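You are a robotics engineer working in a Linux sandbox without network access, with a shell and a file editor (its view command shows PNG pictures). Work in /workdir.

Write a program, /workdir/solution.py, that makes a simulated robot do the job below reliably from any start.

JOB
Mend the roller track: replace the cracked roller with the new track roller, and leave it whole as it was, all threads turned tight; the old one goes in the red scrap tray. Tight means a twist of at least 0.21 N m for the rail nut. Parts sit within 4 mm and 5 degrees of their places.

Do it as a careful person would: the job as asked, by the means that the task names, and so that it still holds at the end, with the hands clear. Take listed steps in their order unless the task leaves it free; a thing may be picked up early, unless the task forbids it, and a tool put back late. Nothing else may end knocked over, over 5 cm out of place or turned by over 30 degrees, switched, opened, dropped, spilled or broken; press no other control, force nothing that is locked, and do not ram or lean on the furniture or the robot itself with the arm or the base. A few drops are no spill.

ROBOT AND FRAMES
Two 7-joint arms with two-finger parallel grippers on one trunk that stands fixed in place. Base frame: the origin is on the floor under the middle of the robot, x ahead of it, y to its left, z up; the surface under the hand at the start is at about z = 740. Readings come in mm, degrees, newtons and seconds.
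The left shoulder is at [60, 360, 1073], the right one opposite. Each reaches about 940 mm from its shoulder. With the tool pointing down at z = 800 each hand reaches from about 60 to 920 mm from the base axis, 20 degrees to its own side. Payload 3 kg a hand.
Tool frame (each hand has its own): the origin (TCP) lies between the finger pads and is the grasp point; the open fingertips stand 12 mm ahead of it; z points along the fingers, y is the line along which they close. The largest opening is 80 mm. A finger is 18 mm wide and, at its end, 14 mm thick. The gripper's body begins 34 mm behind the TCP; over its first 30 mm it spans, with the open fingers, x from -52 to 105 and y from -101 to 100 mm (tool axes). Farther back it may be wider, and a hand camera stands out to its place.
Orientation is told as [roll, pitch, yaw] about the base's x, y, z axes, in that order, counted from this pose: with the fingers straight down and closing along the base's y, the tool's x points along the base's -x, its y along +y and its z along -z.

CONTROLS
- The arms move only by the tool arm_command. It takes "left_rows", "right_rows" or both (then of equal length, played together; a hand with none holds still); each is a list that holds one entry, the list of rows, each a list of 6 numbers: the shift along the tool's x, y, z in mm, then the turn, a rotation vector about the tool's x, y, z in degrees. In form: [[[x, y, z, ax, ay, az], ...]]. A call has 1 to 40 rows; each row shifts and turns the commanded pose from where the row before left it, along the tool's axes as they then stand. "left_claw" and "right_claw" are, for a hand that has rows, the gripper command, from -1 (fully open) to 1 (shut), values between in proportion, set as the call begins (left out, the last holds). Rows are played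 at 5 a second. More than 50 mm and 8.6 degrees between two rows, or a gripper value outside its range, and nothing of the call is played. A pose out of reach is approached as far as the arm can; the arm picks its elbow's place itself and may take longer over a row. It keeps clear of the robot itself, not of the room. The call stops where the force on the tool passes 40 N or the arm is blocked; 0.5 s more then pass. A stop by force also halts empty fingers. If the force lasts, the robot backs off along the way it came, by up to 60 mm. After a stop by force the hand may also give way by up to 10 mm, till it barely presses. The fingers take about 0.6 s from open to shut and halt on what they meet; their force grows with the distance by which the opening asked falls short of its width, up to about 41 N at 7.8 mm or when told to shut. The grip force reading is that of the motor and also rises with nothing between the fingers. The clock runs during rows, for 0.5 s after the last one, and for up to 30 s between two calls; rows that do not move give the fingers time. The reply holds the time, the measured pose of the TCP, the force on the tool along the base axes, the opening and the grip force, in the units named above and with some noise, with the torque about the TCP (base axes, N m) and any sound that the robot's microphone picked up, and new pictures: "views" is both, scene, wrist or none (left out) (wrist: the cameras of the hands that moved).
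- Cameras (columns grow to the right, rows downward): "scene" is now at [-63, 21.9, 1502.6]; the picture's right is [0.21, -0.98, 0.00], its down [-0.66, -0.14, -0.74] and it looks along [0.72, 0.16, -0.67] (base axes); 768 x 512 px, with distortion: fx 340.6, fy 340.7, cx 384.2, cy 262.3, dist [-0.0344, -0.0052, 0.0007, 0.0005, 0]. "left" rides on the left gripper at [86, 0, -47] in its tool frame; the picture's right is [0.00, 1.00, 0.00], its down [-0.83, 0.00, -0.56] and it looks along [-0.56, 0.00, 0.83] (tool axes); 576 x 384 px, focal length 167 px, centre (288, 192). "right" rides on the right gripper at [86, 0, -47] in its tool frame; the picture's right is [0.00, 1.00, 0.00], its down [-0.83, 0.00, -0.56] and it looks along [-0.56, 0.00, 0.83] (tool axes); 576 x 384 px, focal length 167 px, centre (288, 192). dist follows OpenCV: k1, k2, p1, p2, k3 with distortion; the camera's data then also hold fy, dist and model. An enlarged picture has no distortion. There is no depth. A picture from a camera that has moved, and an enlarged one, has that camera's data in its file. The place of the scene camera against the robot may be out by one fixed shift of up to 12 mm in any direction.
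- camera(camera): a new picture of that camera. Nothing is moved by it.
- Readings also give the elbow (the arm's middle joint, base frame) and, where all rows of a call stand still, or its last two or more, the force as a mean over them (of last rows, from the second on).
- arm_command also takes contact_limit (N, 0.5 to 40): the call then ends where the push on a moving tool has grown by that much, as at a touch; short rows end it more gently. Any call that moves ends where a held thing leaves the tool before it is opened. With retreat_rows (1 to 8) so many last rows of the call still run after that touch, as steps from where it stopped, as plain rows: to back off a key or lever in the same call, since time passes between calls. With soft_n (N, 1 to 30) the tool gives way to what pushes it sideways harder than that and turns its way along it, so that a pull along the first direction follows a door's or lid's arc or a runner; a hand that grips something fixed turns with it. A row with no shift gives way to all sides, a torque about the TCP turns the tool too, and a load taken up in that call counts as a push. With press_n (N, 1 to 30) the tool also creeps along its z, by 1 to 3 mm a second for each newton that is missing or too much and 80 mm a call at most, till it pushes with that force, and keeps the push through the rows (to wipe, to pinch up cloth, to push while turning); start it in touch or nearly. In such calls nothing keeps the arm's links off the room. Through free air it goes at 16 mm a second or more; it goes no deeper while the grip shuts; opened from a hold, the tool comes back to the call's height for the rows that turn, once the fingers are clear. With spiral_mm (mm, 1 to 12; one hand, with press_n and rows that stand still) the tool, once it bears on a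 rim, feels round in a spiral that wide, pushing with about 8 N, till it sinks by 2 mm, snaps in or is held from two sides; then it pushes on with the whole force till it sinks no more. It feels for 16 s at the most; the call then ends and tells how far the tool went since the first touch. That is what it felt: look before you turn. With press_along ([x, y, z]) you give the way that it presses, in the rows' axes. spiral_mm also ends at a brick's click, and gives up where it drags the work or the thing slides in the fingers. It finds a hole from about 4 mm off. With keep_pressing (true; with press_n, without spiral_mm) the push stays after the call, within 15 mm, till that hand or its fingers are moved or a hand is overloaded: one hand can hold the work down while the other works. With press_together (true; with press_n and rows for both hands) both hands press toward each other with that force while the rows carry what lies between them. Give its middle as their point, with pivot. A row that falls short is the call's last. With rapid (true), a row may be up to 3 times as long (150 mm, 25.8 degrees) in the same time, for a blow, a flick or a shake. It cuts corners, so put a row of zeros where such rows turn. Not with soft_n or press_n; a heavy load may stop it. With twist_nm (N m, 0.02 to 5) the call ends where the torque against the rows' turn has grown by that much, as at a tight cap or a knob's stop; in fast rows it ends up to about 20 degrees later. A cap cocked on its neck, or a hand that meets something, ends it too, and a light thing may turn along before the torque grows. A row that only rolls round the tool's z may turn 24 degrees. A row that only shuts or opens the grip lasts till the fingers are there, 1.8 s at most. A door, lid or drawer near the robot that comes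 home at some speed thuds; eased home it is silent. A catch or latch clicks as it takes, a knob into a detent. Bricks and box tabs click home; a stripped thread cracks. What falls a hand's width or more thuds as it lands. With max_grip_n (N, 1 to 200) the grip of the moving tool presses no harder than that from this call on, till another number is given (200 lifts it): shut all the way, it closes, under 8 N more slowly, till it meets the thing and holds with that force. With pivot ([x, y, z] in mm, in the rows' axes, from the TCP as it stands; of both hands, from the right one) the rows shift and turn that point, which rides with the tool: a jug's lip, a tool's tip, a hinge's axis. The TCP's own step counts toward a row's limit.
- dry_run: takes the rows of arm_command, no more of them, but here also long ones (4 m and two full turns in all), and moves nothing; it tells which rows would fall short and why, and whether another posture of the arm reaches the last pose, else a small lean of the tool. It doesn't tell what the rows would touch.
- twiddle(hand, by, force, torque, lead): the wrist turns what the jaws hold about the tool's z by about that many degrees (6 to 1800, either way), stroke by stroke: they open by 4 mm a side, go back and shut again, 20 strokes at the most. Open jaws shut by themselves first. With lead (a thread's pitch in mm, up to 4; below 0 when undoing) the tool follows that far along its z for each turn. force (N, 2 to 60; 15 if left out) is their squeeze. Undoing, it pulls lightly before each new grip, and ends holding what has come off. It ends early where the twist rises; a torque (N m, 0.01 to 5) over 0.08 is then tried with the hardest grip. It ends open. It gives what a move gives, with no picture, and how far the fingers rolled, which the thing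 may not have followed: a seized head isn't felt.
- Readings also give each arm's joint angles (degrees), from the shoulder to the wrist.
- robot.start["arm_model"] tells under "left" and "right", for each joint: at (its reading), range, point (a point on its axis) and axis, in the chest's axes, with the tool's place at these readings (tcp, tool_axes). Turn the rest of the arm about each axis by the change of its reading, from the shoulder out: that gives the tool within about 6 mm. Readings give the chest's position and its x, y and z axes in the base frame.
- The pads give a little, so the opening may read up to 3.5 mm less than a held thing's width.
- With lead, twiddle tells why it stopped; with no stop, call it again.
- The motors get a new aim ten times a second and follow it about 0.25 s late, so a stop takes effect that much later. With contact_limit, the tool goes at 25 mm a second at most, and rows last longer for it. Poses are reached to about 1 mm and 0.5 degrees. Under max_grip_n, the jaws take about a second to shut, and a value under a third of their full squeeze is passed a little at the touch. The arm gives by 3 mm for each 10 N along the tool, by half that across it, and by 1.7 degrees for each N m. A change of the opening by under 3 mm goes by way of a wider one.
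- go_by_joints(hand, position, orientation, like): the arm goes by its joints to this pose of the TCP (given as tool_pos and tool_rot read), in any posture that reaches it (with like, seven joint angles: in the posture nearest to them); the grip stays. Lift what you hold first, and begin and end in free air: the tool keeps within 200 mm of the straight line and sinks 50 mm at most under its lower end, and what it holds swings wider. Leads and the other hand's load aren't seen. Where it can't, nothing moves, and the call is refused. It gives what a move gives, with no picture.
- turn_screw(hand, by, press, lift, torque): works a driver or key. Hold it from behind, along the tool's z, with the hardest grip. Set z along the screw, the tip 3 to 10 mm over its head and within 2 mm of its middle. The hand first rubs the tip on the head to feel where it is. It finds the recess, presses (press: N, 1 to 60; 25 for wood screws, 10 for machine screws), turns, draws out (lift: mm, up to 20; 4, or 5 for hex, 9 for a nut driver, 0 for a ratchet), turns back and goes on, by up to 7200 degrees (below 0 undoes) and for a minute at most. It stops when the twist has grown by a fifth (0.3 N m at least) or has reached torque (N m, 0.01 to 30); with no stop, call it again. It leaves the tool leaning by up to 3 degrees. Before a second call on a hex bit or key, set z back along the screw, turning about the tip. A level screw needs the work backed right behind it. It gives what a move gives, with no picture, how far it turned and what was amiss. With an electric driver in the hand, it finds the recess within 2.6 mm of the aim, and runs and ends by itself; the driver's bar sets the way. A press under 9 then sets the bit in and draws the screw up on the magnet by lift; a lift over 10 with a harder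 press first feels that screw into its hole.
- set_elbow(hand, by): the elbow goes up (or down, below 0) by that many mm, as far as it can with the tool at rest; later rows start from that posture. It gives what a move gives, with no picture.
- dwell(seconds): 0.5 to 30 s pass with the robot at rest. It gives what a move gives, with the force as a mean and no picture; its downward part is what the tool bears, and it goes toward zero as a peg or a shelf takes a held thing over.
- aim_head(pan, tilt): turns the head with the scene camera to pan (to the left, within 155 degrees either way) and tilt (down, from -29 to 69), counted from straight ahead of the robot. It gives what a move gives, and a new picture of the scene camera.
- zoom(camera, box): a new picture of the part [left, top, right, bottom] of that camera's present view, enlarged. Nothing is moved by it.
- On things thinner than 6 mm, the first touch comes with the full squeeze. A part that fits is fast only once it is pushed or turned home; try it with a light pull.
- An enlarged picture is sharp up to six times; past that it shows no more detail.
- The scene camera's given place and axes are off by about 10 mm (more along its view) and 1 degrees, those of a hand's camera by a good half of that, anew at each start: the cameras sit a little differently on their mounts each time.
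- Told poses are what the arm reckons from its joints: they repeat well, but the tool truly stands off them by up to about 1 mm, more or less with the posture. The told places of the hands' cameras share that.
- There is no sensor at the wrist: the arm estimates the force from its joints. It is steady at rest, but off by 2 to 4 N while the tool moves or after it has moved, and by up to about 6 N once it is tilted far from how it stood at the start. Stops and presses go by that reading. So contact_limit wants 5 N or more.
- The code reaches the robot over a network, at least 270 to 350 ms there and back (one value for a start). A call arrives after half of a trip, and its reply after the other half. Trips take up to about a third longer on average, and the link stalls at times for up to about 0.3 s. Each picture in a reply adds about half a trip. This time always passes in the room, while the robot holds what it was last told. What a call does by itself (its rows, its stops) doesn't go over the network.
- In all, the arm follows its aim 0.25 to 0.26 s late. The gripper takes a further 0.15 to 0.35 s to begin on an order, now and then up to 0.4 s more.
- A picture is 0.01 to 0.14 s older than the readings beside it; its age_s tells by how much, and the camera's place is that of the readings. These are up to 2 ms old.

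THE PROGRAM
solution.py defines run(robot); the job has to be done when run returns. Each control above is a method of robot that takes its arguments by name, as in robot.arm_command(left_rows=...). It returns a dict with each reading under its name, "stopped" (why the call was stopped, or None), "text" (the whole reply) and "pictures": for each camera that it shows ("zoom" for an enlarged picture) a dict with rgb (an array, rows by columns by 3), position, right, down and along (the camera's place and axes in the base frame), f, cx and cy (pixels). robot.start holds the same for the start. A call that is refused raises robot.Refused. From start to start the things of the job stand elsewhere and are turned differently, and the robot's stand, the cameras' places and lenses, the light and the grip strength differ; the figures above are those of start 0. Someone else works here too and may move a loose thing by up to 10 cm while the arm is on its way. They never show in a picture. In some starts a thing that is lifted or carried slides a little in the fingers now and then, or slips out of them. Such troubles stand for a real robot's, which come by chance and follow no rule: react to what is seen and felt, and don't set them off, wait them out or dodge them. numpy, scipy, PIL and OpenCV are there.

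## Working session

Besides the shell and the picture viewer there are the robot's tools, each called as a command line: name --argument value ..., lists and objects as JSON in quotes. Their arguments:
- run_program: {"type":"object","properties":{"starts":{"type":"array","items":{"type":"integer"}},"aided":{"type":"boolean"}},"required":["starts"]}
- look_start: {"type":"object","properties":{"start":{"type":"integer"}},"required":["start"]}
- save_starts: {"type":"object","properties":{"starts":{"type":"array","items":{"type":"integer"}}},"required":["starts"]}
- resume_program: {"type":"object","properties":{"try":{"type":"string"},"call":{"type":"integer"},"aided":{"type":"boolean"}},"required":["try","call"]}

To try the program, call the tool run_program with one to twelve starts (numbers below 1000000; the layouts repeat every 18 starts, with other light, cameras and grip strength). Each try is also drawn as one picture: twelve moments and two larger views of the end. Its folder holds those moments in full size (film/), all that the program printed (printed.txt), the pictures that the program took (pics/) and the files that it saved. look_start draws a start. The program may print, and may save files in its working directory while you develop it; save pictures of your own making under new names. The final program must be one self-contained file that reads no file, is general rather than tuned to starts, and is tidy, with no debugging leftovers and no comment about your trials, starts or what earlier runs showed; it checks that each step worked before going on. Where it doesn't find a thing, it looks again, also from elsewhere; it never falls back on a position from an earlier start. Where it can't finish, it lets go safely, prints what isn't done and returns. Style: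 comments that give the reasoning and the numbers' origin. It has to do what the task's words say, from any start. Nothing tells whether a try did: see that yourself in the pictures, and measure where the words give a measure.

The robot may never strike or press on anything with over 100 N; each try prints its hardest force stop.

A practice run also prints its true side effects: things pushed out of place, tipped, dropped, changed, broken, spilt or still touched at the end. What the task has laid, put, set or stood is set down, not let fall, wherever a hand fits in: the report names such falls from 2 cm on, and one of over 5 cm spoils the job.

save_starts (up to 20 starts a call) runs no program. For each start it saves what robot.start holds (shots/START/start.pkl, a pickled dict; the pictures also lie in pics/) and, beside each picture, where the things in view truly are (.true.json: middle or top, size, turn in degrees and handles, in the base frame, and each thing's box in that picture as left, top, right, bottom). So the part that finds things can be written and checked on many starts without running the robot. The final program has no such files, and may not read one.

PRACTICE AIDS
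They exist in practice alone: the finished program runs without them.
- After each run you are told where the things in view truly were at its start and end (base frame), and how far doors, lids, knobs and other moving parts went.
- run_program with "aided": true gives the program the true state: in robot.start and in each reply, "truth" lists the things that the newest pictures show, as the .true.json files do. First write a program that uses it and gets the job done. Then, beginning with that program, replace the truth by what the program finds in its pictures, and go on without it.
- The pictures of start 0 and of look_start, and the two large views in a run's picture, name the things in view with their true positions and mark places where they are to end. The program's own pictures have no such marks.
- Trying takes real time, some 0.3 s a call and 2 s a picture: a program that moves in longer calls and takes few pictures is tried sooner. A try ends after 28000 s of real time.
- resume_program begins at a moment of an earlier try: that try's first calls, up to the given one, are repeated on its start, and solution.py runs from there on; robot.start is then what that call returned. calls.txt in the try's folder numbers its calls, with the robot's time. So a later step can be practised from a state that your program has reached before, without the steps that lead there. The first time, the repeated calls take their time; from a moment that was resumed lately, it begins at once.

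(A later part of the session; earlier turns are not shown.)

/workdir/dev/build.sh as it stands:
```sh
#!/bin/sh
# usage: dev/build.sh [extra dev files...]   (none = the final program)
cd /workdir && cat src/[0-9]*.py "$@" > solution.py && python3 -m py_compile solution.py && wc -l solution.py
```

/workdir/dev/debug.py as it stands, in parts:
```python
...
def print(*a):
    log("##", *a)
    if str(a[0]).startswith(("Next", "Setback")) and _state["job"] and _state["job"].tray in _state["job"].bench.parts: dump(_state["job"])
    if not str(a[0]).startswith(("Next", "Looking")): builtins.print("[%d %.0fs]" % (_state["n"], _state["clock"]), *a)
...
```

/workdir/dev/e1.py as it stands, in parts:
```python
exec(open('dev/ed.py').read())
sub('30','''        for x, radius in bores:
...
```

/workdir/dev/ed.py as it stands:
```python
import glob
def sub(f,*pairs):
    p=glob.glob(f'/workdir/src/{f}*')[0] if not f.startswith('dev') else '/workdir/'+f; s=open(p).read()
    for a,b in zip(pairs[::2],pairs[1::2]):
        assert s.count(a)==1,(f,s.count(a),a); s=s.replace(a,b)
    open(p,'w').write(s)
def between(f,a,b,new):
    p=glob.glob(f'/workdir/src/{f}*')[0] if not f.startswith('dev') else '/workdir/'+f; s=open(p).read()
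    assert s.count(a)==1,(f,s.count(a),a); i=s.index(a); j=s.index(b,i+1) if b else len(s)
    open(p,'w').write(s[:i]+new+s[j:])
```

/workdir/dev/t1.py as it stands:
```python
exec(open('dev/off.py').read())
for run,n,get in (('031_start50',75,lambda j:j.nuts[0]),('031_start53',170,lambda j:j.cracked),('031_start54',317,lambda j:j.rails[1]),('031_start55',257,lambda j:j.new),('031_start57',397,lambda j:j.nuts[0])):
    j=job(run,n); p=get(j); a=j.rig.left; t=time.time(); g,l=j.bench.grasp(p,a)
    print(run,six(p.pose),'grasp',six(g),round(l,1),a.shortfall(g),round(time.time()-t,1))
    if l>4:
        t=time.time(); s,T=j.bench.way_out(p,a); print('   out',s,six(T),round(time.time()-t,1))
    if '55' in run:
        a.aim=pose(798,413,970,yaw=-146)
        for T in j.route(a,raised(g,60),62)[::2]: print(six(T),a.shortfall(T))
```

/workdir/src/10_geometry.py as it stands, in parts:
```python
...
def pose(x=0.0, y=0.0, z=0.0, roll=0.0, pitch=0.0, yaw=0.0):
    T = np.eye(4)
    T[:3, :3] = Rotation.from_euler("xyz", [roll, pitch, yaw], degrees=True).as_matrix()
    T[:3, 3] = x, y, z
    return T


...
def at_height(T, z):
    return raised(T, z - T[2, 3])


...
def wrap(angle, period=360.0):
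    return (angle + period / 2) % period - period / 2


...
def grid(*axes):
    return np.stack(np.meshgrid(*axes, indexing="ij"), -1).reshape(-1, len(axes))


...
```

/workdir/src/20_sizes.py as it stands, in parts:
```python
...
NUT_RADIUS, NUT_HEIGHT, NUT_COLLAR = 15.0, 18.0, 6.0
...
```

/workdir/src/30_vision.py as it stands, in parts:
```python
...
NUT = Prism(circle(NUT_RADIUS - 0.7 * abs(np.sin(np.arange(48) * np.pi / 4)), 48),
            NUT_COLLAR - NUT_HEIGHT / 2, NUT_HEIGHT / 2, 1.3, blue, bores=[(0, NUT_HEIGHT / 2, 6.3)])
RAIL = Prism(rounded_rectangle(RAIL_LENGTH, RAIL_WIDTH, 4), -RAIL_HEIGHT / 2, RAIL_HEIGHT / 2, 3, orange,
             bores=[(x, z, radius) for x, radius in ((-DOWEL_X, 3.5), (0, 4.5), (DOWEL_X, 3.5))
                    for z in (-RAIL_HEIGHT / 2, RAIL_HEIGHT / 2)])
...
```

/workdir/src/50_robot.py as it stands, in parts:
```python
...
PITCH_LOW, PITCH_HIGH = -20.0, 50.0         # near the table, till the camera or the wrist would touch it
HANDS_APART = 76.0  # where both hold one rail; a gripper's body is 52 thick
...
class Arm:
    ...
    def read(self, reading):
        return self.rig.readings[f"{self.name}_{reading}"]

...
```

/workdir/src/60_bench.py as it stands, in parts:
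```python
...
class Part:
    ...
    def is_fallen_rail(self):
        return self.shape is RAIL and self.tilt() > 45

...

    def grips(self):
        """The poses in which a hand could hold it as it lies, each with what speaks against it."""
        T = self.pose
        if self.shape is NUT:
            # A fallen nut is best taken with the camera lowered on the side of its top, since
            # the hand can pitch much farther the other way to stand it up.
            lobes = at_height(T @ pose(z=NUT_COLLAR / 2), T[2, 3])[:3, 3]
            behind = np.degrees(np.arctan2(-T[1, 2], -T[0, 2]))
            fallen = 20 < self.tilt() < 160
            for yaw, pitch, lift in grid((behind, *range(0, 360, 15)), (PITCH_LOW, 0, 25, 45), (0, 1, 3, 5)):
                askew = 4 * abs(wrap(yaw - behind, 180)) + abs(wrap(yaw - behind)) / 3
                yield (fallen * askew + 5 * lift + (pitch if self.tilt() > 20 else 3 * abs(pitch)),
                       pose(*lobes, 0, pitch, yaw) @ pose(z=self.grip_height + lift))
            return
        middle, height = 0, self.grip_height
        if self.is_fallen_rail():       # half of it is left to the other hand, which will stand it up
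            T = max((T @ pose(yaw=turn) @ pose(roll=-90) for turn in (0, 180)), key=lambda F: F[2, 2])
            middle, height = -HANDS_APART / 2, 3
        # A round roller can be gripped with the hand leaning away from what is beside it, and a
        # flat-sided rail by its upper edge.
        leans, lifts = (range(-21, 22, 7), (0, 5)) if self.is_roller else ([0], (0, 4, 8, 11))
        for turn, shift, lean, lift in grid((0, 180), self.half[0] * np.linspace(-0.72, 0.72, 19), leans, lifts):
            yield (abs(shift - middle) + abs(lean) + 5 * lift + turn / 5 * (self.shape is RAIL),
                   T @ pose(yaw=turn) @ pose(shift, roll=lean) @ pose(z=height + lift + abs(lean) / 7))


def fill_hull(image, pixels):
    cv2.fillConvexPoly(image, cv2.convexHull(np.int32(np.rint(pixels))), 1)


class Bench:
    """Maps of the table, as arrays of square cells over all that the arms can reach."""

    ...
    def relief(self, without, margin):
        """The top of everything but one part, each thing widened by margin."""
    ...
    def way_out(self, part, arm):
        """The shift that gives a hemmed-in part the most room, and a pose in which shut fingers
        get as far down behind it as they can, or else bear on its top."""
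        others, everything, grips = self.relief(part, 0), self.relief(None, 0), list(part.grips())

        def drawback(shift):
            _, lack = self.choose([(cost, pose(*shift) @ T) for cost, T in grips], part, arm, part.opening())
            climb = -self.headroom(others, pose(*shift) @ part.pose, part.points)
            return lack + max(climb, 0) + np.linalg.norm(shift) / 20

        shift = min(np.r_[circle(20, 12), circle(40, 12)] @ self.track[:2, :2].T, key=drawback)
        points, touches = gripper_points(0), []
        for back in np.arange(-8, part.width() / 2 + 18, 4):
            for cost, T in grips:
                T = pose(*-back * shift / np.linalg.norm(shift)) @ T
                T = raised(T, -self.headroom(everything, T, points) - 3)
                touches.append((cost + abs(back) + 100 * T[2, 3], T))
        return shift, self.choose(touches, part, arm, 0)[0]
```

```bash
cd /workdir && cat > dev/t2.py <<'E'
exec(open('dev/ed.py').read())
between('60','    def grips(self):','def fill_hull','''    def grips(self):
        """The poses in which a hand could hold it as it lies, each with its cost. Costs are scaled
        so that 1 is as bad as gripping a bar 1 mm off its middle."""
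        return list(self.nut_grips() if self.shape is NUT else self.bar_grips())

    def nut_grips(self):
        """A fallen nut is best taken across its axis, with the camera lowered on the side of its
        top, since the hand can pitch much farther the other way to stand it up."""
        T, tilt = self.pose, self.tilt()
        lobes = at_height(T @ pose(z=NUT_COLLAR / 2), T[2, 3])[:3, 3]
        behind = np.degrees(np.arctan2(-T[1, 2], -T[0, 2]))
        for yaw, pitch, lift in grid((behind, *range(0, 360, 15)), (PITCH_LOW, 0, 25, 45), (0, 1, 3, 5)):
            cost = 5 * lift + (pitch if tilt > 20 else 3 * abs(pitch))
            if 20 < tilt < 160:
                cost += 4 * abs(wrap(yaw - behind, 180)) + abs(wrap(yaw - behind)) / 3
            yield cost, pose(*lobes, 0, pitch, yaw) @ pose(z=self.grip_height + lift)

    def bar_grips(self):
        """A round roller can be gripped with the hand leaning away from what is beside it, and a
        flat-sided rail by its upper edge. A rail had best go back the same way round."""
        T, middle, height = self.pose, 0, self.grip_height
        if self.is_fallen_rail():       # half of it is left to the other hand, which will stand it up
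            T = max((T @ pose(yaw=turn) @ pose(roll=-90) for turn in (0, 180)), key=lambda F: F[2, 2])
            middle, height = -HANDS_APART / 2, 3
        shifts = self.half[0] * np.linspace(-0.72, 0.72, 19)
        leans, lifts = (range(-21, 22, 7), (0, 5)) if self.is_roller else ([0], (0, 4, 8, 11))
        for turn, shift, lean, lift in grid((0, 180), shifts, leans, lifts):
            yield (abs(shift - middle) + abs(lean) + 5 * lift + turn / 5 * (self.shape is RAIL),
                   T @ pose(yaw=turn) @ pose(shift, roll=lean) @ pose(z=height + lift + abs(lean) / 7))


''')
sub('60','self.relief(None, 0), list(part.grips())','self.relief(None, 0), part.grips()')
E
python3 dev/t2.py; python3 dev/t1.py | grep -v '^\['; dev/build.sh
```

```text
031_start50 [741.7 279.  799.6 -72.2  12.1  39.4] grasp [740.  281.4 811.6   0.    0.  -75. ] 14.9 0 0.1
   out [  0.01 -40.  ] [740.  277.4 828.4   0.    0.  -54.4] 4.6
031_start53 [582.3 150.  793.9  -0.    0.4 -90.6] grasp [584.2 149.9 801.7 -14.    0.4 -90.6] 14.6 0 0.1
   out [20.   -0.01] [550.3 150.  823.7  -0.    0.4 -90.6] 4.6
031_start54 [716.5  57.3 764.2  -1.    0.2   0.5] grasp [704.7  57.6 786.2  -1.    0.2   0.5] 21.0 0 0.1
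   out [-34.64 -19.99] [662.3  53.1 794.1  -1.    0.2   0.5] 2.1
031_start55 [864.2 394.4 765.    0.    0.  -80.6] grasp [864.  394.3 767.    7.    0.  -80.6] 0.0 0 0.2
031_start57 [ 647.5  386.7  749.     0.     0.  -133. ] grasp [646.4 390.7 760.3   0.  -20.  -75. ] 6.2 0 0.1
   out [-10.01 -17.31] [643.4 379.8 767.    0.    0.  -75. ] 4.5
1676 solution.py
```

run_program --starts '[60,61,62,63,64,65,66,67,68,69,70,71]'

```text
start 60: the program ran to its end; ended at 1013 s after 407 calls; force stops 0; side effects: none; picture: runs/039_start60/film.png
truly, at the start (base frame, mm): track roller middle [578.0, 150.0, 785.0], turned -90.0 degrees; track roller middle [449.0, 386.0, 765.0], turned -117.0 degrees; track roller middle [728.0, 150.0, 785.0], turned -90.0 degrees; track roller middle [803.0, 150.0, 785.0], turned -90.0 degrees; guide rail middle [690.0, 265.0, 810.0], turned -90.0 degrees; guide rail middle [690.0, 35.0, 810.0], turned -90.0 degrees; rail nut middle [690.0, 265.0, 839.0], turned -90.0 degrees; rail nut middle [690.0, 35.0, 839.0], turned -90.0 degrees; cracked roller middle [653.0, 150.0, 785.0], turned -90.0 degrees; red scrap tray top [690.0, -220.0, 745.0], turned -90.0 degrees; red scrap tray middle [690.0, -220.0, 760.0], turned -90.0 degrees; roller rest middle [610.0, 470.0, 749.0], turned -90.0 degrees
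truly, at the end (base frame, mm): track roller middle [578.0, 150.0, 785.0], turned -90.0 degrees; track roller middle [653.0, 150.0, 785.0], turned -90.0 degrees; track roller middle [728.0, 150.0, 785.0], turned -90.0 degrees; track roller middle [803.0, 150.0, 785.0], turned -90.0 degrees; guide rail middle [690.0, 264.0, 810.0], turned -90.0 degrees; guide rail middle [691.0, 35.0, 810.0], turned -90.0 degrees; rail nut middle [690.0, 265.0, 839.0], turned 19.0 degrees; rail nut middle [690.0, 35.0, 839.0], turned -180.0 degrees; cracked roller middle [693.0, -221.0, 770.0], turned -180.0 degrees; red scrap tray top [690.0, -220.0, 745.0], turned -90.0 degrees
Next: find the parts.
Next: take off the left nut.
Next: take off the right nut.
Next: take off the left rail.
Next: take off the right rail.
Next: take off the cracked roller.
Next: lay the cracked roller in the tray.
Next: fit the new roller.
Next: fit the left rail.
Next: fit the right rail.
Next: screw the left nut tight.
The left nut holds against 0.43 N m.
Next: screw the right nut tight.
The right nut holds against 0.22 N m.
The track is mended.

start 61: the program ran to its end; ended at 1170 s after 473 calls; force stops 0; side effects: none; picture: runs/039_start61/film.png
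truly, at the start (base frame, mm): track roller middle [578.0, 100.0, 785.0], turned -90.0 degrees; track roller middle [566.0, 387.0, 771.0], turned -88.0 degrees; track roller middle [728.0, 100.0, 785.0], turned -90.0 degrees; track roller middle [803.0, 100.0, 785.0], turned -90.0 degrees; guide rail middle [690.0, 215.0, 810.0], turned -90.0 degrees; guide rail middle [690.0, -15.0, 810.0], turned -90.0 degrees; rail nut middle [690.0, 215.0, 839.0], turned -90.0 degrees; rail nut middle [690.0, -15.0, 839.0], turned -90.0 degrees; cracked roller middle [653.0, 100.0, 785.0], turned -90.0 degrees; red scrap tray top [690.0, -270.0, 745.0], turned -90.0 degrees; roller rest middle [566.0, 387.0, 749.0], turned -88.0 degrees; red scrap tray middle [690.0, -270.0, 760.0], turned -90.0 degrees; leaflet middle [845.0, 521.0, 873.0], turned -98.0 degrees
truly, at the end (base frame, mm): track roller middle [578.0, 100.0, 785.0], turned -90.0 degrees; track roller middle [653.0, 99.0, 785.0], turned -90.0 degrees; track roller middle [728.0, 100.0, 785.0], turned -90.0 degrees; track roller middle [803.0, 100.0, 785.0], turned -90.0 degrees; guide rail middle [691.0, 215.0, 810.0], turned -90.0 degrees; guide rail middle [691.0, -15.0, 810.0], turned -90.0 degrees; rail nut middle [690.0, 215.0, 839.0], turned 47.0 degrees; rail nut middle [690.0, -15.0, 839.0], turned -9.0 degrees; cracked roller middle [692.0, -270.0, 770.0], turned 180.0 degrees; red scrap tray top [690.0, -270.0, 745.0], turned -90.0 degrees
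Next: find the parts.
Next: take off the left nut.
Next: take off the right nut.
Next: take off the left rail.
Next: take off the right rail.
Next: take off the cracked roller.
Next: lay the cracked roller in the tray.
Next: fit the new roller.
Next: fit the left rail.
Next: fit the right rail.
Next: screw the left nut tight.
The left nut holds against 0.50 N m.
Next: screw the right nut tight.
The right nut holds against 0.28 N m.
The track is mended.

start 62: the program ran to its end; ended at 1123 s after 432 calls; force stops 0; side effects: none; picture: runs/039_start62/film.png
truly, at the start (base frame, mm): track roller middle [628.0, 200.0, 785.0], turned -90.0 degrees; track roller middle [726.0, 570.0, 771.0], turned -84.0 degrees; track roller middle [778.0, 200.0, 785.0], turned -90.0 degrees; track roller middle [853.0, 200.0, 785.0], turned -90.0 degrees; guide rail middle [740.0, 315.0, 810.0], turned -90.0 degrees; guide rail middle [740.0, 85.0, 810.0], turned -90.0 degrees; rail nut middle [740.0, 315.0, 839.0], turned -90.0 degrees; rail nut middle [740.0, 85.0, 839.0], turned -90.0 degrees; cracked roller middle [703.0, 200.0, 785.0], turned -90.0 degrees; red scrap tray top [740.0, -170.0, 745.0], turned -90.0 degrees; red scrap tray middle [740.0, -170.0, 760.0], turned -90.0 degrees
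truly, at the end (base frame, mm): track roller middle [628.0, 200.0, 785.0], turned -90.0 degrees; track roller middle [702.0, 201.0, 785.0], turned -90.0 degrees; track roller middle [778.0, 200.0, 785.0], turned -90.0 degrees; track roller middle [853.0, 200.0, 785.0], turned -90.0 degrees; guide rail middle [739.0, 315.0, 810.0], turned -90.0 degrees; guide rail middle [741.0, 85.0, 810.0], turned -90.0 degrees; rail nut middle [740.0, 315.0, 839.0], turned -85.0 degrees; rail nut middle [740.0, 85.0, 839.0], turned -154.0 degrees; cracked roller middle [743.0, -169.0, 770.0], turned -180.0 degrees; red scrap tray top [740.0, -170.0, 745.0], turned -90.0 degrees
Next: find the parts.
Next: take off the left nut.
Next: take off the right nut.
Next: take off the left rail.
Next: take off the right rail.
Next: take off the cracked roller.
Next: lay the cracked roller in the tray.
Next: fit the new roller.
Next: fit the left rail.
Next: fit the right rail.
Next: screw the left nut tight.
The left nut holds against 0.29 N m.
Next: screw the right nut tight.
The right nut holds against 0.34 N m.
The track is mended.

start 63: the program ran to its end; ended at 1561 s after 376 calls; force stops 0; side effects: none; picture: runs/039_start63/film.png
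truly, at the start (base frame, mm): track roller middle [627.0, 250.0, 785.0], turned -90.0 degrees; track roller middle [660.0, 606.0, 771.0], turned -63.0 degrees; track roller middle [777.0, 250.0, 785.0], turned -90.0 degrees; track roller middle [852.0, 250.0, 785.0], turned -90.0 degrees; guide rail middle [740.0, 365.0, 810.0], turned -90.0 degrees; guide rail middle [740.0, 135.0, 810.0], turned -90.0 degrees; rail nut middle [740.0, 365.0, 839.0], turned -90.0 degrees; rail nut middle [740.0, 135.0, 839.0], turned -90.0 degrees; cracked roller middle [702.0, 250.0, 785.0], turned -90.0 degrees; red scrap tray top [740.0, -120.0, 745.0], turned -90.0 degrees
truly, at the end (base frame, mm): track roller middle [627.0, 250.0, 785.0], turned -90.0 degrees; track roller middle [703.0, 251.0, 785.0], turned -90.0 degrees; track roller middle [777.0, 250.0, 785.0], turned -90.0 degrees; track roller middle [852.0, 250.0, 785.0], turned -90.0 degrees; guide rail middle [739.0, 365.0, 810.0], turned -90.0 degrees; guide rail middle [760.0, 20.0, 760.0], turned -90.0 degrees; rail nut middle [553.0, 578.0, 749.0], turned -52.0 degrees; rail nut middle [526.0, -70.0, 749.0], turned 8.0 degrees; cracked roller middle [742.0, -119.0, 770.0], turned 180.0 degrees; red scrap tray top [740.0, -120.0, 745.0], turned -90.0 degrees
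Next: find the parts.
Next: take off the left nut.
Setback: the left nut has left the fingers.
Looking for the left nut.
Next: take off the right nut.
Next: take off the left rail.
Next: take off the right rail.
Next: take off the cracked roller.
Next: lay the cracked roller in the tray.
Next: fit the new roller.
Next: fit the left rail.
Next: fit the right rail.
Setback: the right rail doesn't go home.
Setback: the right rail doesn't go home.
Setback: the right rail doesn't go home.
Setback: the right rail doesn't go home.
Setback: the right rail doesn't go home.
Setback: the right rail doesn't go home.
Setback: the right rail doesn't go home.
Setback: the right rail doesn't go home.
Giving up, as there were too many setbacks.
Not done: fit the right rail, screw the left nut tight, screw the right nut tight.

start 64: the program ran to its end; ended at 1050 s after 411 calls; force stops 0; side effects: none; picture: runs/039_start64/film.png
truly, at the start (base frame, mm): track roller middle [578.0, 150.0, 785.0], turned -90.0 degrees; track roller middle [496.0, 412.0, 771.0], turned -57.0 degrees; track roller middle [728.0, 150.0, 785.0], turned -90.0 degrees; track roller middle [803.0, 150.0, 785.0], turned -90.0 degrees; guide rail middle [690.0, 265.0, 810.0], turned -90.0 degrees; guide rail middle [690.0, 35.0, 810.0], turned -90.0 degrees; rail nut middle [690.0, 265.0, 839.0], turned -90.0 degrees; rail nut middle [690.0, 35.0, 839.0], turned -90.0 degrees; cracked roller middle [653.0, 150.0, 785.0], turned -90.0 degrees; red scrap tray top [690.0, -220.0, 745.0], turned -90.0 degrees; red scrap tray middle [690.0, -220.0, 760.0], turned -90.0 degrees; roller rest middle [496.0, 412.0, 749.0], turned -57.0 degrees
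truly, at the end (base frame, mm): track roller middle [578.0, 150.0, 785.0], turned -90.0 degrees; track roller middle [653.0, 151.0, 785.0], turned -90.0 degrees; track roller middle [728.0, 150.0, 785.0], turned -90.0 degrees; track roller middle [803.0, 150.0, 785.0], turned -90.0 degrees; guide rail middle [691.0, 266.0, 810.0], turned -90.0 degrees; guide rail middle [689.0, 35.0, 810.0], turned -91.0 degrees; rail nut middle [690.0, 265.0, 839.0], turned -57.0 degrees; rail nut middle [690.0, 35.0, 839.0], turned -143.0 degrees; cracked roller middle [693.0, -220.0, 770.0], turned -180.0 degrees; red scrap tray top [690.0, -220.0, 745.0], turned -90.0 degrees; roller rest middle [496.0, 412.0, 749.0], turned -57.0 degrees
Next: find the parts.
Next: take off the left nut.
Next: take off the right nut.
Next: take off the left rail.
Next: take off the right rail.
Next: take off the cracked roller.
Next: lay the cracked roller in the tray.
Next: fit the new roller.
Next: fit the left rail.
Next: fit the right rail.
Next: screw the left nut tight.
The left nut holds against 0.31 N m.
Next: screw the right nut tight.
The right nut holds against 0.32 N m.
The track is mended.

start 65: the program ran to its end; ended at 2077 s after 850 calls; force stops 0; side effects: none; picture: runs/039_start65/film.png
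truly, at the start (base frame, mm): track roller middle [578.0, 200.0, 785.0], turned -90.0 degrees; track roller middle [409.0, 410.0, 765.0], turned 66.0 degrees; track roller middle [728.0, 200.0, 785.0], turned -90.0 degrees; track roller middle [803.0, 200.0, 785.0], turned -90.0 degrees; guide rail middle [690.0, 315.0, 810.0], turned -90.0 degrees; guide rail middle [690.0, 85.0, 810.0], turned -90.0 degrees; rail nut middle [690.0, 315.0, 839.0], turned -90.0 degrees; rail nut middle [690.0, 85.0, 839.0], turned -90.0 degrees; cracked roller middle [653.0, 200.0, 785.0], turned -90.0 degrees; red scrap tray top [690.0, -170.0, 745.0], turned -90.0 degrees; red scrap tray middle [690.0, -170.0, 760.0], turned -90.0 degrees
truly, at the end (base frame, mm): track roller middle [578.0, 200.0, 785.0], turned -90.0 degrees; track roller middle [652.0, 201.0, 785.0], turned 90.0 degrees; track roller middle [728.0, 200.0, 785.0], turned -90.0 degrees; track roller middle [803.0, 200.0, 785.0], turned -90.0 degrees; guide rail middle [691.0, 315.0, 810.0], turned -90.0 degrees; guide rail middle [691.0, 84.0, 810.0], turned -90.0 degrees; rail nut middle [690.0, 315.0, 839.0], turned -42.0 degrees; rail nut middle [690.0, 85.0, 839.0], turned 153.0 degrees; cracked roller middle [693.0, -169.0, 770.0], turned -180.0 degrees; red scrap tray top [690.0, -170.0, 745.0], turned -90.0 degrees; roller rest middle [610.0, 520.0, 749.0], turned -90.0 degrees
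Next: find the parts.
Next: take off the left nut.
Next: take off the right nut.
Next: take off the left rail.
Setback: the left rail has left the fingers.
Looking for the left rail.
Next: take off the right rail.
Next: take off the cracked roller.
Next: lay the cracked roller in the tray.
Next: fit the new roller.
Next: fit the left rail.
Next: fit the right rail.
Next: screw the left nut tight.
The left nut holds against 0.31 N m.
Next: screw the right nut tight.
Setback: the right nut has left the fingers.
Looking for the right nut.
Setback: the right nut can't be gripped squarely.
Setback: the right nut can't be gripped squarely.
Setback: the right nut can't be gripped squarely.
Setback: the right nut has left the fingers.
Looking for the right nut.
The right nut holds against 0.34 N m.
The track is mended.

start 66: the program ran to its end; ended at 1168 s after 468 calls; force stops 0; side effects: none; picture: runs/039_start66/film.png
truly, at the start (base frame, mm): track roller middle [627.0, 200.0, 785.0], turned -90.0 degrees; track roller middle [775.0, 522.0, 771.0], turned -68.0 degrees; track roller middle [777.0, 200.0, 785.0], turned -90.0 degrees; track roller middle [852.0, 200.0, 785.0], turned -90.0 degrees; guide rail middle [740.0, 315.0, 810.0], turned -90.0 degrees; guide rail middle [740.0, 85.0, 810.0], turned -90.0 degrees; rail nut middle [740.0, 315.0, 839.0], turned -90.0 degrees; rail nut middle [740.0, 85.0, 839.0], turned -90.0 degrees; cracked roller middle [702.0, 200.0, 785.0], turned -90.0 degrees; red scrap tray top [740.0, -170.0, 745.0], turned -90.0 degrees; red scrap tray middle [740.0, -170.0, 760.0], turned -90.0 degrees; roller rest middle [775.0, 522.0, 749.0], turned -68.0 degrees
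truly, at the end (base frame, mm): track roller middle [627.0, 200.0, 785.0], turned -90.0 degrees; track roller middle [702.0, 200.0, 785.0], turned -90.0 degrees; track roller middle [777.0, 200.0, 785.0], turned -90.0 degrees; track roller middle [852.0, 200.0, 785.0], turned -90.0 degrees; guide rail middle [741.0, 315.0, 810.0], turned -90.0 degrees; guide rail middle [740.0, 85.0, 810.0], turned -90.0 degrees; rail nut middle [740.0, 315.0, 839.0], turned -12.0 degrees; rail nut middle [740.0, 85.0, 839.0], turned 118.0 degrees; cracked roller middle [738.0, -169.0, 770.0], turned 180.0 degrees; red scrap tray top [740.0, -170.0, 745.0], turned -90.0 degrees
Next: find the parts.
Next: take off the left nut.
Next: take off the right nut.
Next: take off the left rail.
Next: take off the right rail.
Next: take off the cracked roller.
Next: lay the cracked roller in the tray.
Next: fit the new roller.
Next: fit the left rail.
Next: fit the right rail.
Setback: the fingers missed the right rail.
Looking for the right rail.
Next: screw the left nut tight.
The left nut holds against 0.42 N m.
Next: screw the right nut tight.
The right nut holds against 0.44 N m.
The track is mended.

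start 67: the program ran to its end; ended at 1338 s after 610 calls; force stops 0; side effects: none; picture: runs/039_start67/film.png
truly, at the start (base frame, mm): track roller middle [528.0, 50.0, 785.0], turned -90.0 degrees; track roller middle [669.0, 325.0, 765.0], turned 74.0 degrees; track roller middle [678.0, 50.0, 785.0], turned -90.0 degrees; track roller middle [753.0, 50.0, 785.0], turned -90.0 degrees; guide rail middle [640.0, 165.0, 810.0], turned -90.0 degrees; guide rail middle [640.0, -65.0, 810.0], turned -90.0 degrees; rail nut middle [640.0, 165.0, 839.0], turned -90.0 degrees; rail nut middle [640.0, -65.0, 839.0], turned -90.0 degrees; cracked roller middle [603.0, 50.0, 785.0], turned -90.0 degrees; red scrap tray top [640.0, -320.0, 745.0], turned -90.0 degrees; red scrap tray middle [640.0, -320.0, 760.0], turned -90.0 degrees; roller rest middle [560.0, 370.0, 749.0], turned -90.0 degrees
truly, at the end (base frame, mm): track roller middle [528.0, 50.0, 785.0], turned -90.0 degrees; track roller middle [602.0, 50.0, 785.0], turned 90.0 degrees; track roller middle [678.0, 50.0, 785.0], turned -90.0 degrees; track roller middle [753.0, 50.0, 785.0], turned -90.0 degrees; guide rail middle [640.0, 165.0, 810.0], turned -90.0 degrees; guide rail middle [641.0, -65.0, 810.0], turned -90.0 degrees; rail nut middle [640.0, 165.0, 839.0], turned 54.0 degrees; rail nut middle [640.0, -65.0, 839.0], turned 104.0 degrees; cracked roller middle [642.0, -320.0, 770.0], turned 180.0 degrees; red scrap tray top [640.0, -320.0, 745.0], turned -90.0 degrees
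Next: find the parts.
Next: take off the left nut.
Next: take off the right nut.
Next: take off the left rail.
Next: take off the right rail.
Next: take off the cracked roller.
Next: lay the cracked roller in the tray.
Next: fit the new roller.
Setback: the new roller has left the fingers.
Looking for the new roller.
Next: fit the left rail.
Next: fit the right rail.
Next: screw the left nut tight.
The left nut holds against 0.44 N m.
Next: screw the right nut tight.
The right nut holds against 0.49 N m.
The track is mended.

start 68: the program ran to its end; ended at 1175 s after 488 calls; force stops 0; side effects: none; picture: runs/039_start68/film.png
truly, at the start (base frame, mm): track roller middle [628.0, 200.0, 785.0], turned -90.0 degrees; track roller middle [799.0, 553.0, 771.0], turned -114.0 degrees; track roller middle [778.0, 200.0, 785.0], turned -90.0 degrees; track roller middle [853.0, 200.0, 785.0], turned -90.0 degrees; guide rail middle [740.0, 315.0, 810.0], turned -90.0 degrees; guide rail middle [740.0, 85.0, 810.0], turned -90.0 degrees; rail nut middle [740.0, 315.0, 839.0], turned -90.0 degrees; rail nut middle [740.0, 85.0, 839.0], turned -90.0 degrees; cracked roller middle [703.0, 200.0, 785.0], turned -90.0 degrees; red scrap tray top [740.0, -170.0, 745.0], turned -90.0 degrees; red scrap tray middle [740.0, -170.0, 760.0], turned -90.0 degrees
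truly, at the end (base frame, mm): track roller middle [628.0, 200.0, 785.0], turned -90.0 degrees; track roller middle [702.0, 200.0, 785.0], turned -90.0 degrees; track roller middle [778.0, 200.0, 785.0], turned -90.0 degrees; track roller middle [853.0, 200.0, 785.0], turned -90.0 degrees; guide rail middle [741.0, 315.0, 810.0], turned -90.0 degrees; guide rail middle [741.0, 85.0, 810.0], turned -90.0 degrees; rail nut middle [740.0, 315.0, 839.0], turned -4.0 degrees; rail nut middle [740.0, 85.0, 839.0], turned 71.0 degrees; cracked roller middle [743.0, -169.0, 770.0], turned 180.0 degrees; red scrap tray top [740.0, -170.0, 745.0], turned -90.0 degrees
Next: find the parts.
Next: take off the left nut.
Next: take off the right nut.
Next: take off the left rail.
Next: take off the right rail.
Next: take off the cracked roller.
Next: lay the cracked roller in the tray.
Next: fit the new roller.
Next: fit the left rail.
Next: fit the right rail.
Next: screw the left nut tight.
The left nut holds against 0.38 N m.
Next: screw the right nut tight.
The right nut holds against 0.42 N m.
The track is mended.

start 69: the program ran to its end; ended at 1146 s after 425 calls; force stops 0; side effects: none; picture: runs/039_start69/film.png
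truly, at the start (base frame, mm): track roller middle [627.0, 150.0, 785.0], turned -90.0 degrees; track roller middle [490.0, 252.0, 765.0], turned 102.0 degrees; track roller middle [777.0, 150.0, 785.0], turned -90.0 degrees; track roller middle [852.0, 150.0, 785.0], turned -90.0 degrees; guide rail middle [740.0, 265.0, 810.0], turned -90.0 degrees; guide rail middle [740.0, 35.0, 810.0], turned -90.0 degrees; rail nut middle [740.0, 265.0, 839.0], turned -90.0 degrees; rail nut middle [740.0, 35.0, 839.0], turned -90.0 degrees; cracked roller middle [702.0, 150.0, 785.0], turned -90.0 degrees; red scrap tray top [740.0, -220.0, 745.0], turned -90.0 degrees; red scrap tray middle [740.0, -220.0, 760.0], turned -90.0 degrees; roller rest middle [660.0, 470.0, 749.0], turned -90.0 degrees
truly, at the end (base frame, mm): track roller middle [627.0, 150.0, 785.0], turned -90.0 degrees; track roller middle [703.0, 150.0, 785.0], turned 90.0 degrees; track roller middle [777.0, 150.0, 785.0], turned -90.0 degrees; track roller middle [852.0, 150.0, 785.0], turned -90.0 degrees; guide rail middle [740.0, 265.0, 810.0], turned -90.0 degrees; guide rail middle [740.0, 35.0, 810.0], turned -90.0 degrees; rail nut middle [740.0, 265.0, 839.0], turned 38.0 degrees; rail nut middle [740.0, 35.0, 839.0], turned -150.0 degrees; cracked roller middle [741.0, -218.0, 770.0], turned -180.0 degrees; red scrap tray top [740.0, -220.0, 745.0], turned -90.0 degrees
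Next: find the parts.
Next: take off the left nut.
Next: take off the right nut.
Next: take off the left rail.
Next: take off the right rail.
Next: take off the cracked roller.
Next: lay the cracked roller in the tray.
Next: fit the new roller.
Looking for the new roller.
Next: fit the left rail.
Next: fit the right rail.
Next: screw the left nut tight.
The left nut holds against 0.30 N m.
Next: screw the right nut tight.
The right nut holds against 0.29 N m.
The track is mended.

start 70: the program ran to its end; ended at 1290 s after 525 calls; force stops 0; side effects: none; picture: runs/039_start70/film.png
truly, at the start (base frame, mm): track roller middle [627.0, 200.0, 785.0], turned -90.0 degrees; track roller middle [815.0, 506.0, 765.0], turned -93.0 degrees; track roller middle [777.0, 200.0, 785.0], turned -90.0 degrees; track roller middle [852.0, 200.0, 785.0], turned -90.0 degrees; guide rail middle [740.0, 315.0, 810.0], turned -90.0 degrees; guide rail middle [740.0, 85.0, 810.0], turned -90.0 degrees; rail nut middle [740.0, 315.0, 839.0], turned -90.0 degrees; rail nut middle [740.0, 85.0, 839.0], turned -90.0 degrees; cracked roller middle [702.0, 200.0, 785.0], turned -90.0 degrees; red scrap tray top [740.0, -170.0, 745.0], turned -90.0 degrees; red scrap tray middle [740.0, -170.0, 760.0], turned -90.0 degrees; roller rest middle [660.0, 520.0, 749.0], turned -90.0 degrees
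truly, at the end (base frame, mm): track roller middle [627.0, 200.0, 785.0], turned -90.0 degrees; track roller middle [702.0, 200.0, 785.0], turned -90.0 degrees; track roller middle [777.0, 200.0, 785.0], turned -90.0 degrees; track roller middle [852.0, 200.0, 785.0], turned -90.0 degrees; guide rail middle [740.0, 315.0, 810.0], turned -90.0 degrees; guide rail middle [741.0, 84.0, 810.0], turned -90.0 degrees; rail nut middle [740.0, 315.0, 839.0], turned -54.0 degrees; rail nut middle [740.0, 85.0, 839.0], turned -148.0 degrees; cracked roller middle [742.0, -168.0, 770.0], turned -180.0 degrees; red scrap tray top [740.0, -170.0, 745.0], turned -90.0 degrees
Next: find the parts.
Next: take off the left nut.
Next: take off the right nut.
Next: take off the left rail.
Next: take off the right rail.
Next: take off the cracked roller.
Next: lay the cracked roller in the tray.
Next: fit the new roller.
Next: fit the left rail.
Next: fit the right rail.
Setback: the right rail has left the fingers.
Looking for the right rail.
Next: screw the left nut tight.
The left nut holds against 0.36 N m.
Next: screw the right nut tight.
The right nut holds against 0.34 N m.
The track is mended.

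start 71: the program ran to its end; ended at 390 s after 127 calls; force stops 7, the hardest at 59 N; side effects: none; picture: runs/039_start71/film.png
truly, at the start (base frame, mm): track roller middle [528.0, 150.0, 785.0], turned -90.0 degrees; track roller middle [630.0, 477.0, 771.0], turned -54.0 degrees; track roller middle [678.0, 150.0, 785.0], turned -90.0 degrees; track roller middle [753.0, 150.0, 785.0], turned -90.0 degrees; guide rail middle [640.0, 265.0, 810.0], turned -90.0 degrees; guide rail middle [640.0, 35.0, 810.0], turned -90.0 degrees; rail nut middle [640.0, 265.0, 839.0], turned -90.0 degrees; rail nut middle [640.0, 35.0, 839.0], turned -90.0 degrees; cracked roller middle [603.0, 150.0, 785.0], turned -90.0 degrees; red scrap tray top [640.0, -220.0, 745.0], turned -90.0 degrees; red scrap tray middle [640.0, -220.0, 760.0], turned -90.0 degrees; roller rest middle [630.0, 477.0, 749.0], turned -54.0 degrees; leaflet middle [843.0, 538.0, 873.0], turned -93.0 degrees
truly, at the end (base frame, mm): track roller middle [528.0, 150.0, 785.0], turned -90.0 degrees; track roller middle [630.0, 477.0, 771.0], turned -54.0 degrees; track roller middle [678.0, 150.0, 785.0], turned -90.0 degrees; track roller middle [753.0, 150.0, 785.0], turned -90.0 degrees; guide rail middle [455.0, 380.0, 760.0], turned -90.0 degrees; guide rail middle [639.0, 35.0, 810.0], turned -90.0 degrees; rail nut middle [499.0, 461.0, 749.0], turned 113.0 degrees; rail nut middle [428.0, -179.0, 749.0], turned -17.0 degrees; cracked roller middle [603.0, 150.0, 785.0], turned -90.0 degrees; red scrap tray top [640.0, -220.0, 745.0], turned -90.0 degrees
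Next: find the parts.
Next: take off the left nut.
Next: take off the right nut.
Next: take off the left rail.
Next: take off the right rail.
Setback: the right rail has left the fingers.
Looking for the right rail.
Setback: the left arm was stopped on its way.
Looking for the right rail.
Setback: the left arm was stopped on its way.
Looking for the right rail.
Setback: the left arm was stopped on its way.
Looking for the right rail.
Setback: the left arm was stopped on its way.
Looking for the right rail.
Setback: the left arm was stopped on its way.
Looking for the right rail.
Setback: the left arm was stopped on its way.
Looking for the right rail.
Setback: the left arm was stopped on its way.
Giving up, as there were too many setbacks.
Not done: take off the right rail, take off the cracked roller, lay the cracked roller in the tray, fit the new roller, fit the left rail, fit the right rail, screw the left nut tight, screw the right nut tight.
```

```bash
cd /workdir; tail -22 runs/039_start71/calls.txt | cut -c1-250; ls runs/039_start71/pics | tail -4; echo; sed -n 228,300p runs/039_start63/calls.txt | cut -c1-200
```

```text
106 339.1 s zoom
107 340.3 s arm_command
108 344.0 s arm_command
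109 345.9 s arm_command
110 347.6 s arm_command
111 354.6 s arm_command
112 355.0 s zoom
113 357.0 s arm_command
114 360.2 s arm_command
115 362.3 s arm_command
116 365.2 s arm_command
117 366.4 s arm_command
118 367.8 s arm_command
119 369.1 s arm_command
120 370.4 s arm_command
121 371.6 s arm_command
122 372.8 s arm_command
123 374.0 s arm_command
124 376.6 s arm_command
125 385.4 s arm_command
126 387.7 s arm_command
127 389.5 s arm_command
138_zoom.json
138_zoom.png
144_zoom.json
144_zoom.png

228 690.9 s arm_command
229 692.2 s dwell
230 692.5 s zoom
231 694.5 s arm_command
232 696.1 s arm_command
233 698.0 s arm_command
234 698.3 s zoom
235 705.1 s arm_command
236 705.4 s zoom
237 707.6 s arm_command
238 710.8 s arm_command
239 712.7 s arm_command
240 720.0 s arm_command
241 721.3 s dwell
242 721.7 s zoom
243 726.0 s arm_command
244 727.4 s dwell
245 727.8 s zoom
246 729.5 s arm_command
247 732.5 s arm_command
248 750.0 s arm_command
249 767.0 s arm_command
250 784.0 s arm_command
251 801.1 s arm_command
252 818.1 s arm_command
253 819.4 s dwell
254 819.8 s zoom
255 822.5 s arm_command
256 823.8 s dwell
257 824.2 s zoom
258 826.8 s arm_command
259 828.1 s dwell
260 828.4 s zoom
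261 830.2 s arm_command
262 833.0 s arm_command
263 850.4 s arm_command
264 867.4 s arm_command
265 884.5 s arm_command
266 901.5 s arm_command
267 918.5 s arm_command
268 919.9 s dwell
269 920.2 s zoom
270 923.0 s arm_command
271 924.0 s arm_command
272 925.3 s dwell
273 925.7 s zoom
274 928.2 s arm_command
275 929.6 s dwell
276 929.9 s zoom
277 931.7 s arm_command
278 934.6 s arm_command
279 952.0 s arm_command
280 969.0 s arm_command
281 986.0 s arm_command
282 1003.1 s arm_command
283 1020.3 s arm_command
284 1021.6 s dwell
285 1022.0 s zoom
286 1024.7 s arm_command
287 1025.7 s arm_command
288 1027.1 s dwell
289 1027.4 s zoom
290 1030.0 s arm_command
291 1031.3 s dwell
292 1031.7 s zoom
293 1033.5 s arm_command
294 1036.3 s arm_command
295 1053.7 s arm_command
296 1070.7 s arm_command
297 1087.8 s arm_command
298 1104.8 s arm_command
299 1121.8 s arm_command
300 1123.2 s dwell
```

View /workdir/runs/039_start71/film.png

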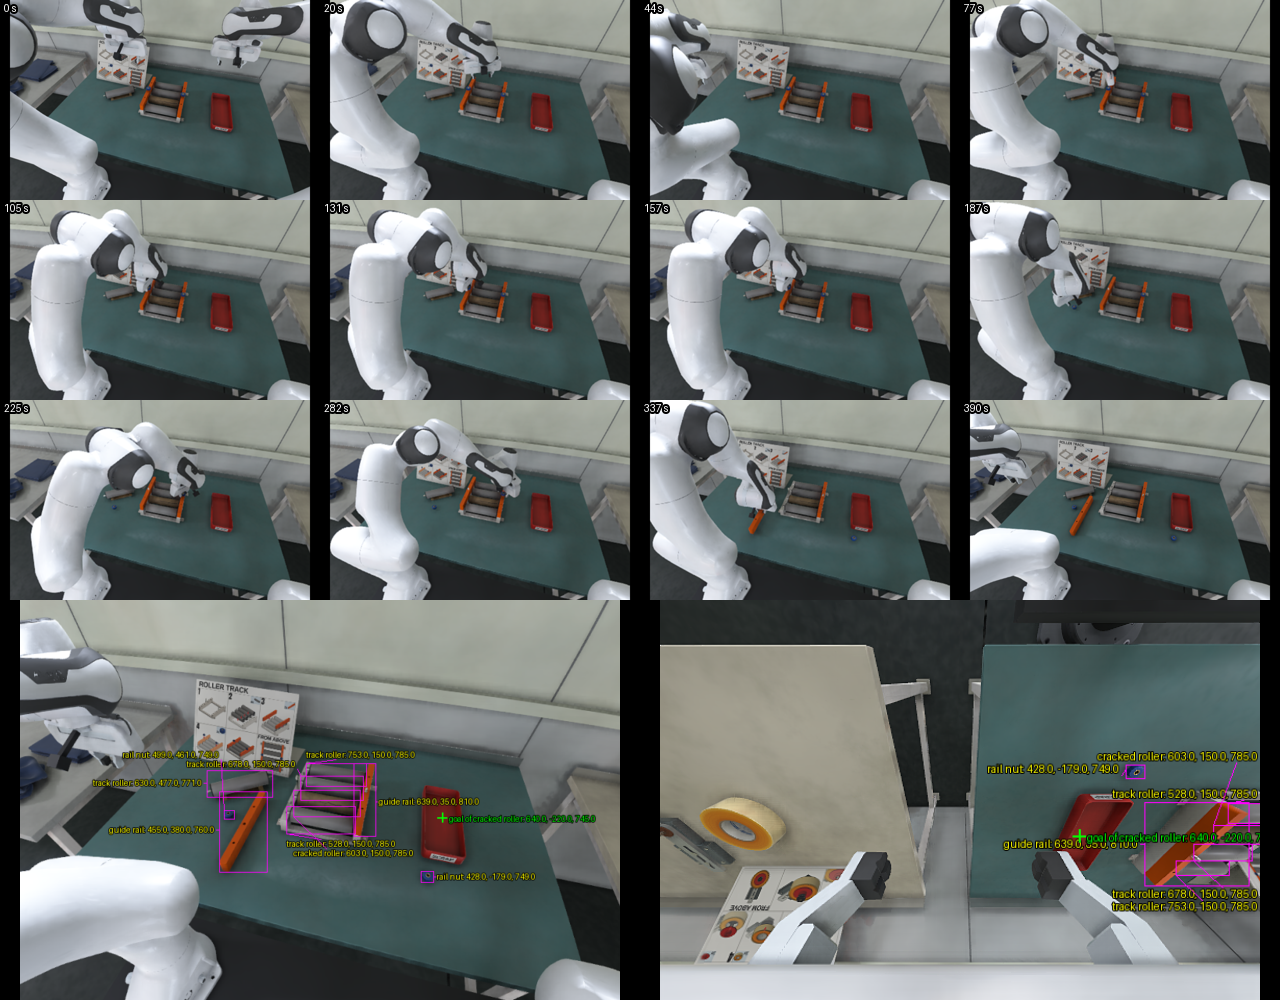

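```bash
cd /workdir && for r in runs/02[45]* runs/031_start51; do grep -B1 -m1 'has left the fingers' $r/log.txt | head -1 | sed -E "s/.*\] ([0-9.]+ [0-9.]+ tz).*j \[[^]]*\]/\1/" | cut -c1-220; done; cat > dev/x1.py <<'E'
def run(robot):
    o = robot.start
    builtins.print({k: o[k] for k in o if k.startswith("left")}, o.get("text", "")[-400:])
    o = robot.camera(camera="left"); cv2.imwrite("left.png", o["pictures"]["left"]["rgb"][..., ::-1])
    builtins.print([(t["name"], t["centre"], t["yaw"], t["tilt"]) for t in o["truth"] if "rail" in t["name"]])
E
dev/build.sh dev/debug.py dev/x1.py; ls runs/039_start63/pics | grep png | tr '\n' ' '
```

```text
[203 552] l arm_com {'left_rows': 40} [539.1, 540.2, 900.7] [0.2, -0.2, 0.1] [-0.9, 0.4, 1.1] 0.0 30.3 tz 0.03 j7 -21.0 left joints allow a turn about the tool's z of: [190.0, -140.0] heard: thud stopped in row 12 (left 
[249 690] l arm_com {'left_rows': 32, 'contact_limit': 14.0} [769.7, 470.0, 882.6] [-0.2, 0.0, -30.2] [-1.2, -0.5, -1.1] 0.0 30.4 tz -0.05 j7 -30.4 left joints allow a turn about the tool's z of: [190.0, -170.0] heard: t
[87 269] l arm_com {'left_rows': 27} [543.9, -123.0, 819.9] [0.1, -2.2, 14.0] [1.8, -0.2, -1.4] 0.0 25.6 tz 0.14 j7 70.0 left joints allow a turn about the tool's z of: [300.0, -80.0] stopped in row 20 (left hand): the h
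[149 422] r arm_com {'right_rows': 16, 'contact_limit': 14.0} [427.4, 118.2, 818.1] [0.1, 0.2, 90.2] [0.0, -0.9, 0.2] 0.0 30.6 tz -0.01 j7 -33.9 right joints allow a turn about the tool's z of: [190.0, -210.0] stopped in
[91 278] l arm_com {'left_rows': 26} [483.0, -122.6, 814.4] [0.0, -1.9, 10.2] [-0.5, 0.1, -0.1] 0.0 29.8 tz 0.06 j7 73.1 left joints allow a turn about the tool's z of: [300.0, -90.0] stopped in row 20 (left hand): the h
[104 308] l arm_com {'left_rows': 19} [486.0, 359.1, 798.2] [0.1, -0.1, 0.0] [-0.3, 0.5, 0.4] 0.0 28.0 tz 0.09 j7 11.8 left joints allow a turn about the tool's z of: [260.0, -160.0] stopped in row 17 (left hand): the he
[236 668] l arm_com {'left_rows': 23} [701.2, 300.2, 884.1] [0.1, -0.4, 11.5] [-0.2, -0.9, 0.1] 0.0 23.9 tz -0.2 j7 18.3 left joints allow a turn about the tool's z of: [260.0, -130.0] heard: thud stopped in row 17 (left
[118 359] l arm_com {'left_rows': 20, 'contact_limit': 14.0} [691.4, -14.5, 873.4] [0.1, 0.3, -0.1] [-1.0, 1.3, -1.7] 0.0 31.4 tz -0.11 j7 35.6 left joints allow a turn about the tool's z of: [260.0, -100.0] stopped in r
[89 273] l arm_com {'left_rows': 26} [596.3, -92.7, 817.8] [-0.4, -1.4, -34.7] [-2.1, -0.8, -0.1] 0.0 33.1 tz -0.11 j7 16.0 left joints allow a turn about the tool's z of: [240.0, -140.0] stopped in row 18 (left hand): t
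[239 656] l arm_com {'left_rows': 18} [640.9, 348.3, 882.0] [-0.3, -0.9, 1.4] [3.8, 0.3, -1.1] 0.0 30.2 tz 0.02 j7 9.6 left joints allow a turn about the tool's z of: [250.0, -120.0] heard: thud stopped in row 11 (left h
0.0 32.3 tz right joints allow a turn about the tool's z of: [240.0, -160.0] stopped in row 11 (right hand): the held thing left the tool; the commanded pose is now the measured one
1776 solution.py
000_left.png 000_right.png 000_scene.png 004_zoom.png 005_zoom.png 008_zoom.png 011_zoom.png 013_zoom.png 016_zoom.png 018_zoom.png 021_zoom.png 026_zoom.png 029_zoom.png 030_zoom.png 031_zoom.png 033_zoom.png 034_zoom.png 035_zoom.png 036_zoom.png 037_zoom.png 040_zoom.png 073_zoom.png 077_zoom.png 079_zoom.png 082_zoom.png 084_zoom.png 088_zoom.png 091_zoom.png 105_zoom.png 108_zoom.png 115_zoom.png 145_zoom.png 148_zoom.png 155_zoom.png 162_zoom.png 165_zoom.png 172_zoom.png 178_zoom.png 181_zoom.png 188_zoom.png 194_zoom.png 195_zoom.png 199_zoom.png 200_zoom.png 209_zoom.png 215_zoom.png 216_zoom.png 221_zoom.png 222_zoom.png 224_zoom.png 229_zoom.png 235_zoom.png 241_zoom.png 242_zoom.png 245_zoom.png 246_zoom.png 251_zoom.png 252_zoom.png 256_zoom.png 258_zoom.png 264_zoom.png 268_zoom.png 272_zoom.png 276_zoom.png 278_zoom.png 285_zoom.png 288_zoom.png 299_zoom.png 302_zoom.png 305_zoom.png 316_zoom.png 320_zoom.png 323_zoom.png 334_zoom.png 338_zoom.png 341_zoom.png 351_zoom.png 354_zoom.png 357_zoom.png 368_zoom.png 371_zoom.png 374_zoom.png 384_zoom.png 388_zoom.png 391_zoom.png 401_zoom.png 404_zoom.png 407_zoom.png 417_zoom.png 420_zoom.png 424_zoom.png 
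```

resume_program --try "039_start71" --call 116 --aided true

```text
start 71: the program ran to its end; ended at 366 s after 1 calls; force stops 0; side effects: none; picture: runs/040_start71/film.png
truly, at the start (base frame, mm): track roller middle [528.0, 150.0, 785.0], turned -90.0 degrees; track roller middle [630.0, 477.0, 771.0], turned -54.0 degrees; track roller middle [678.0, 150.0, 785.0], turned -90.0 degrees; track roller middle [753.0, 150.0, 785.0], turned -90.0 degrees; guide rail middle [640.0, 265.0, 810.0], turned -90.0 degrees; guide rail middle [640.0, 35.0, 810.0], turned -90.0 degrees; rail nut middle [640.0, 265.0, 839.0], turned -90.0 degrees; rail nut middle [640.0, 35.0, 839.0], turned -90.0 degrees; cracked roller middle [603.0, 150.0, 785.0], turned -90.0 degrees; red scrap tray top [640.0, -220.0, 745.0], turned -90.0 degrees; red scrap tray middle [640.0, -220.0, 760.0], turned -90.0 degrees; roller rest middle [630.0, 477.0, 749.0], turned -54.0 degrees; leaflet middle [843.0, 538.0, 873.0], turned -93.0 degrees
truly, at the end (base frame, mm): track roller middle [528.0, 150.0, 785.0], turned -90.0 degrees; track roller middle [630.0, 477.0, 771.0], turned -54.0 degrees; track roller middle [678.0, 150.0, 785.0], turned -90.0 degrees; track roller middle [753.0, 150.0, 785.0], turned -90.0 degrees; guide rail middle [455.0, 380.0, 760.0], turned -90.0 degrees; guide rail middle [639.0, 35.0, 810.0], turned -90.0 degrees; rail nut middle [499.0, 461.0, 749.0], turned 113.0 degrees; rail nut middle [428.0, -179.0, 749.0], turned -17.0 degrees; cracked roller middle [603.0, 150.0, 785.0], turned -90.0 degrees; red scrap tray top [640.0, -220.0, 745.0], turned -90.0 degrees; red scrap tray middle [640.0, -220.0, 760.0], turned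 -90.0 degrees
{'left_tool_pos': [639.4, 34.8, 843.6], 'left_tool_rot': [-0.1, 0.2, 0.0], 'left_contact_force': [5.3, -4.5, -2.9], 'left_wrist_torque': [0.33, 0.64, -0.14], 'left_width': 7.5, 'left_finger_force': 37.3, 'left_joint angles': [26.2, 36.8, 3.4, 100.4, -2.8, 42.9, 30.9], 'left_elbow': [287.1, 243.1, 1276.9], "left joints allow a turn about the tool's z of": [270.0, -120.0]} _elbow: [-85.0, -365.9, 1365.0]
left joints allow a turn about the tool's z of: [270.0, -120.0]
chest position: [-0.0, -0.1, 1073.0]
chest axes: [[1.0, 0.0, -0.0001], [0.0, 1.0, 0.0001], [0.0001, -0.0001, 1.0]]
head pan, tilt: [14.6, 47.2]
stopped in row 8 (left hand): the force on the tool changed by as much as was asked; the commanded pose now lies on the row's line, as far along as the tool got
[('guide rail', [455.0, 380.0, 760.0], -90.0, 0), ('guide rail', [639.0, 35.0, 810.0], -90.0, 0), ('rail nut', [499.0, 461.0, 749.0], 113.0, 0), ('rail nut', [428.0, -179.0, 749.0], -17.0, 0)]
```

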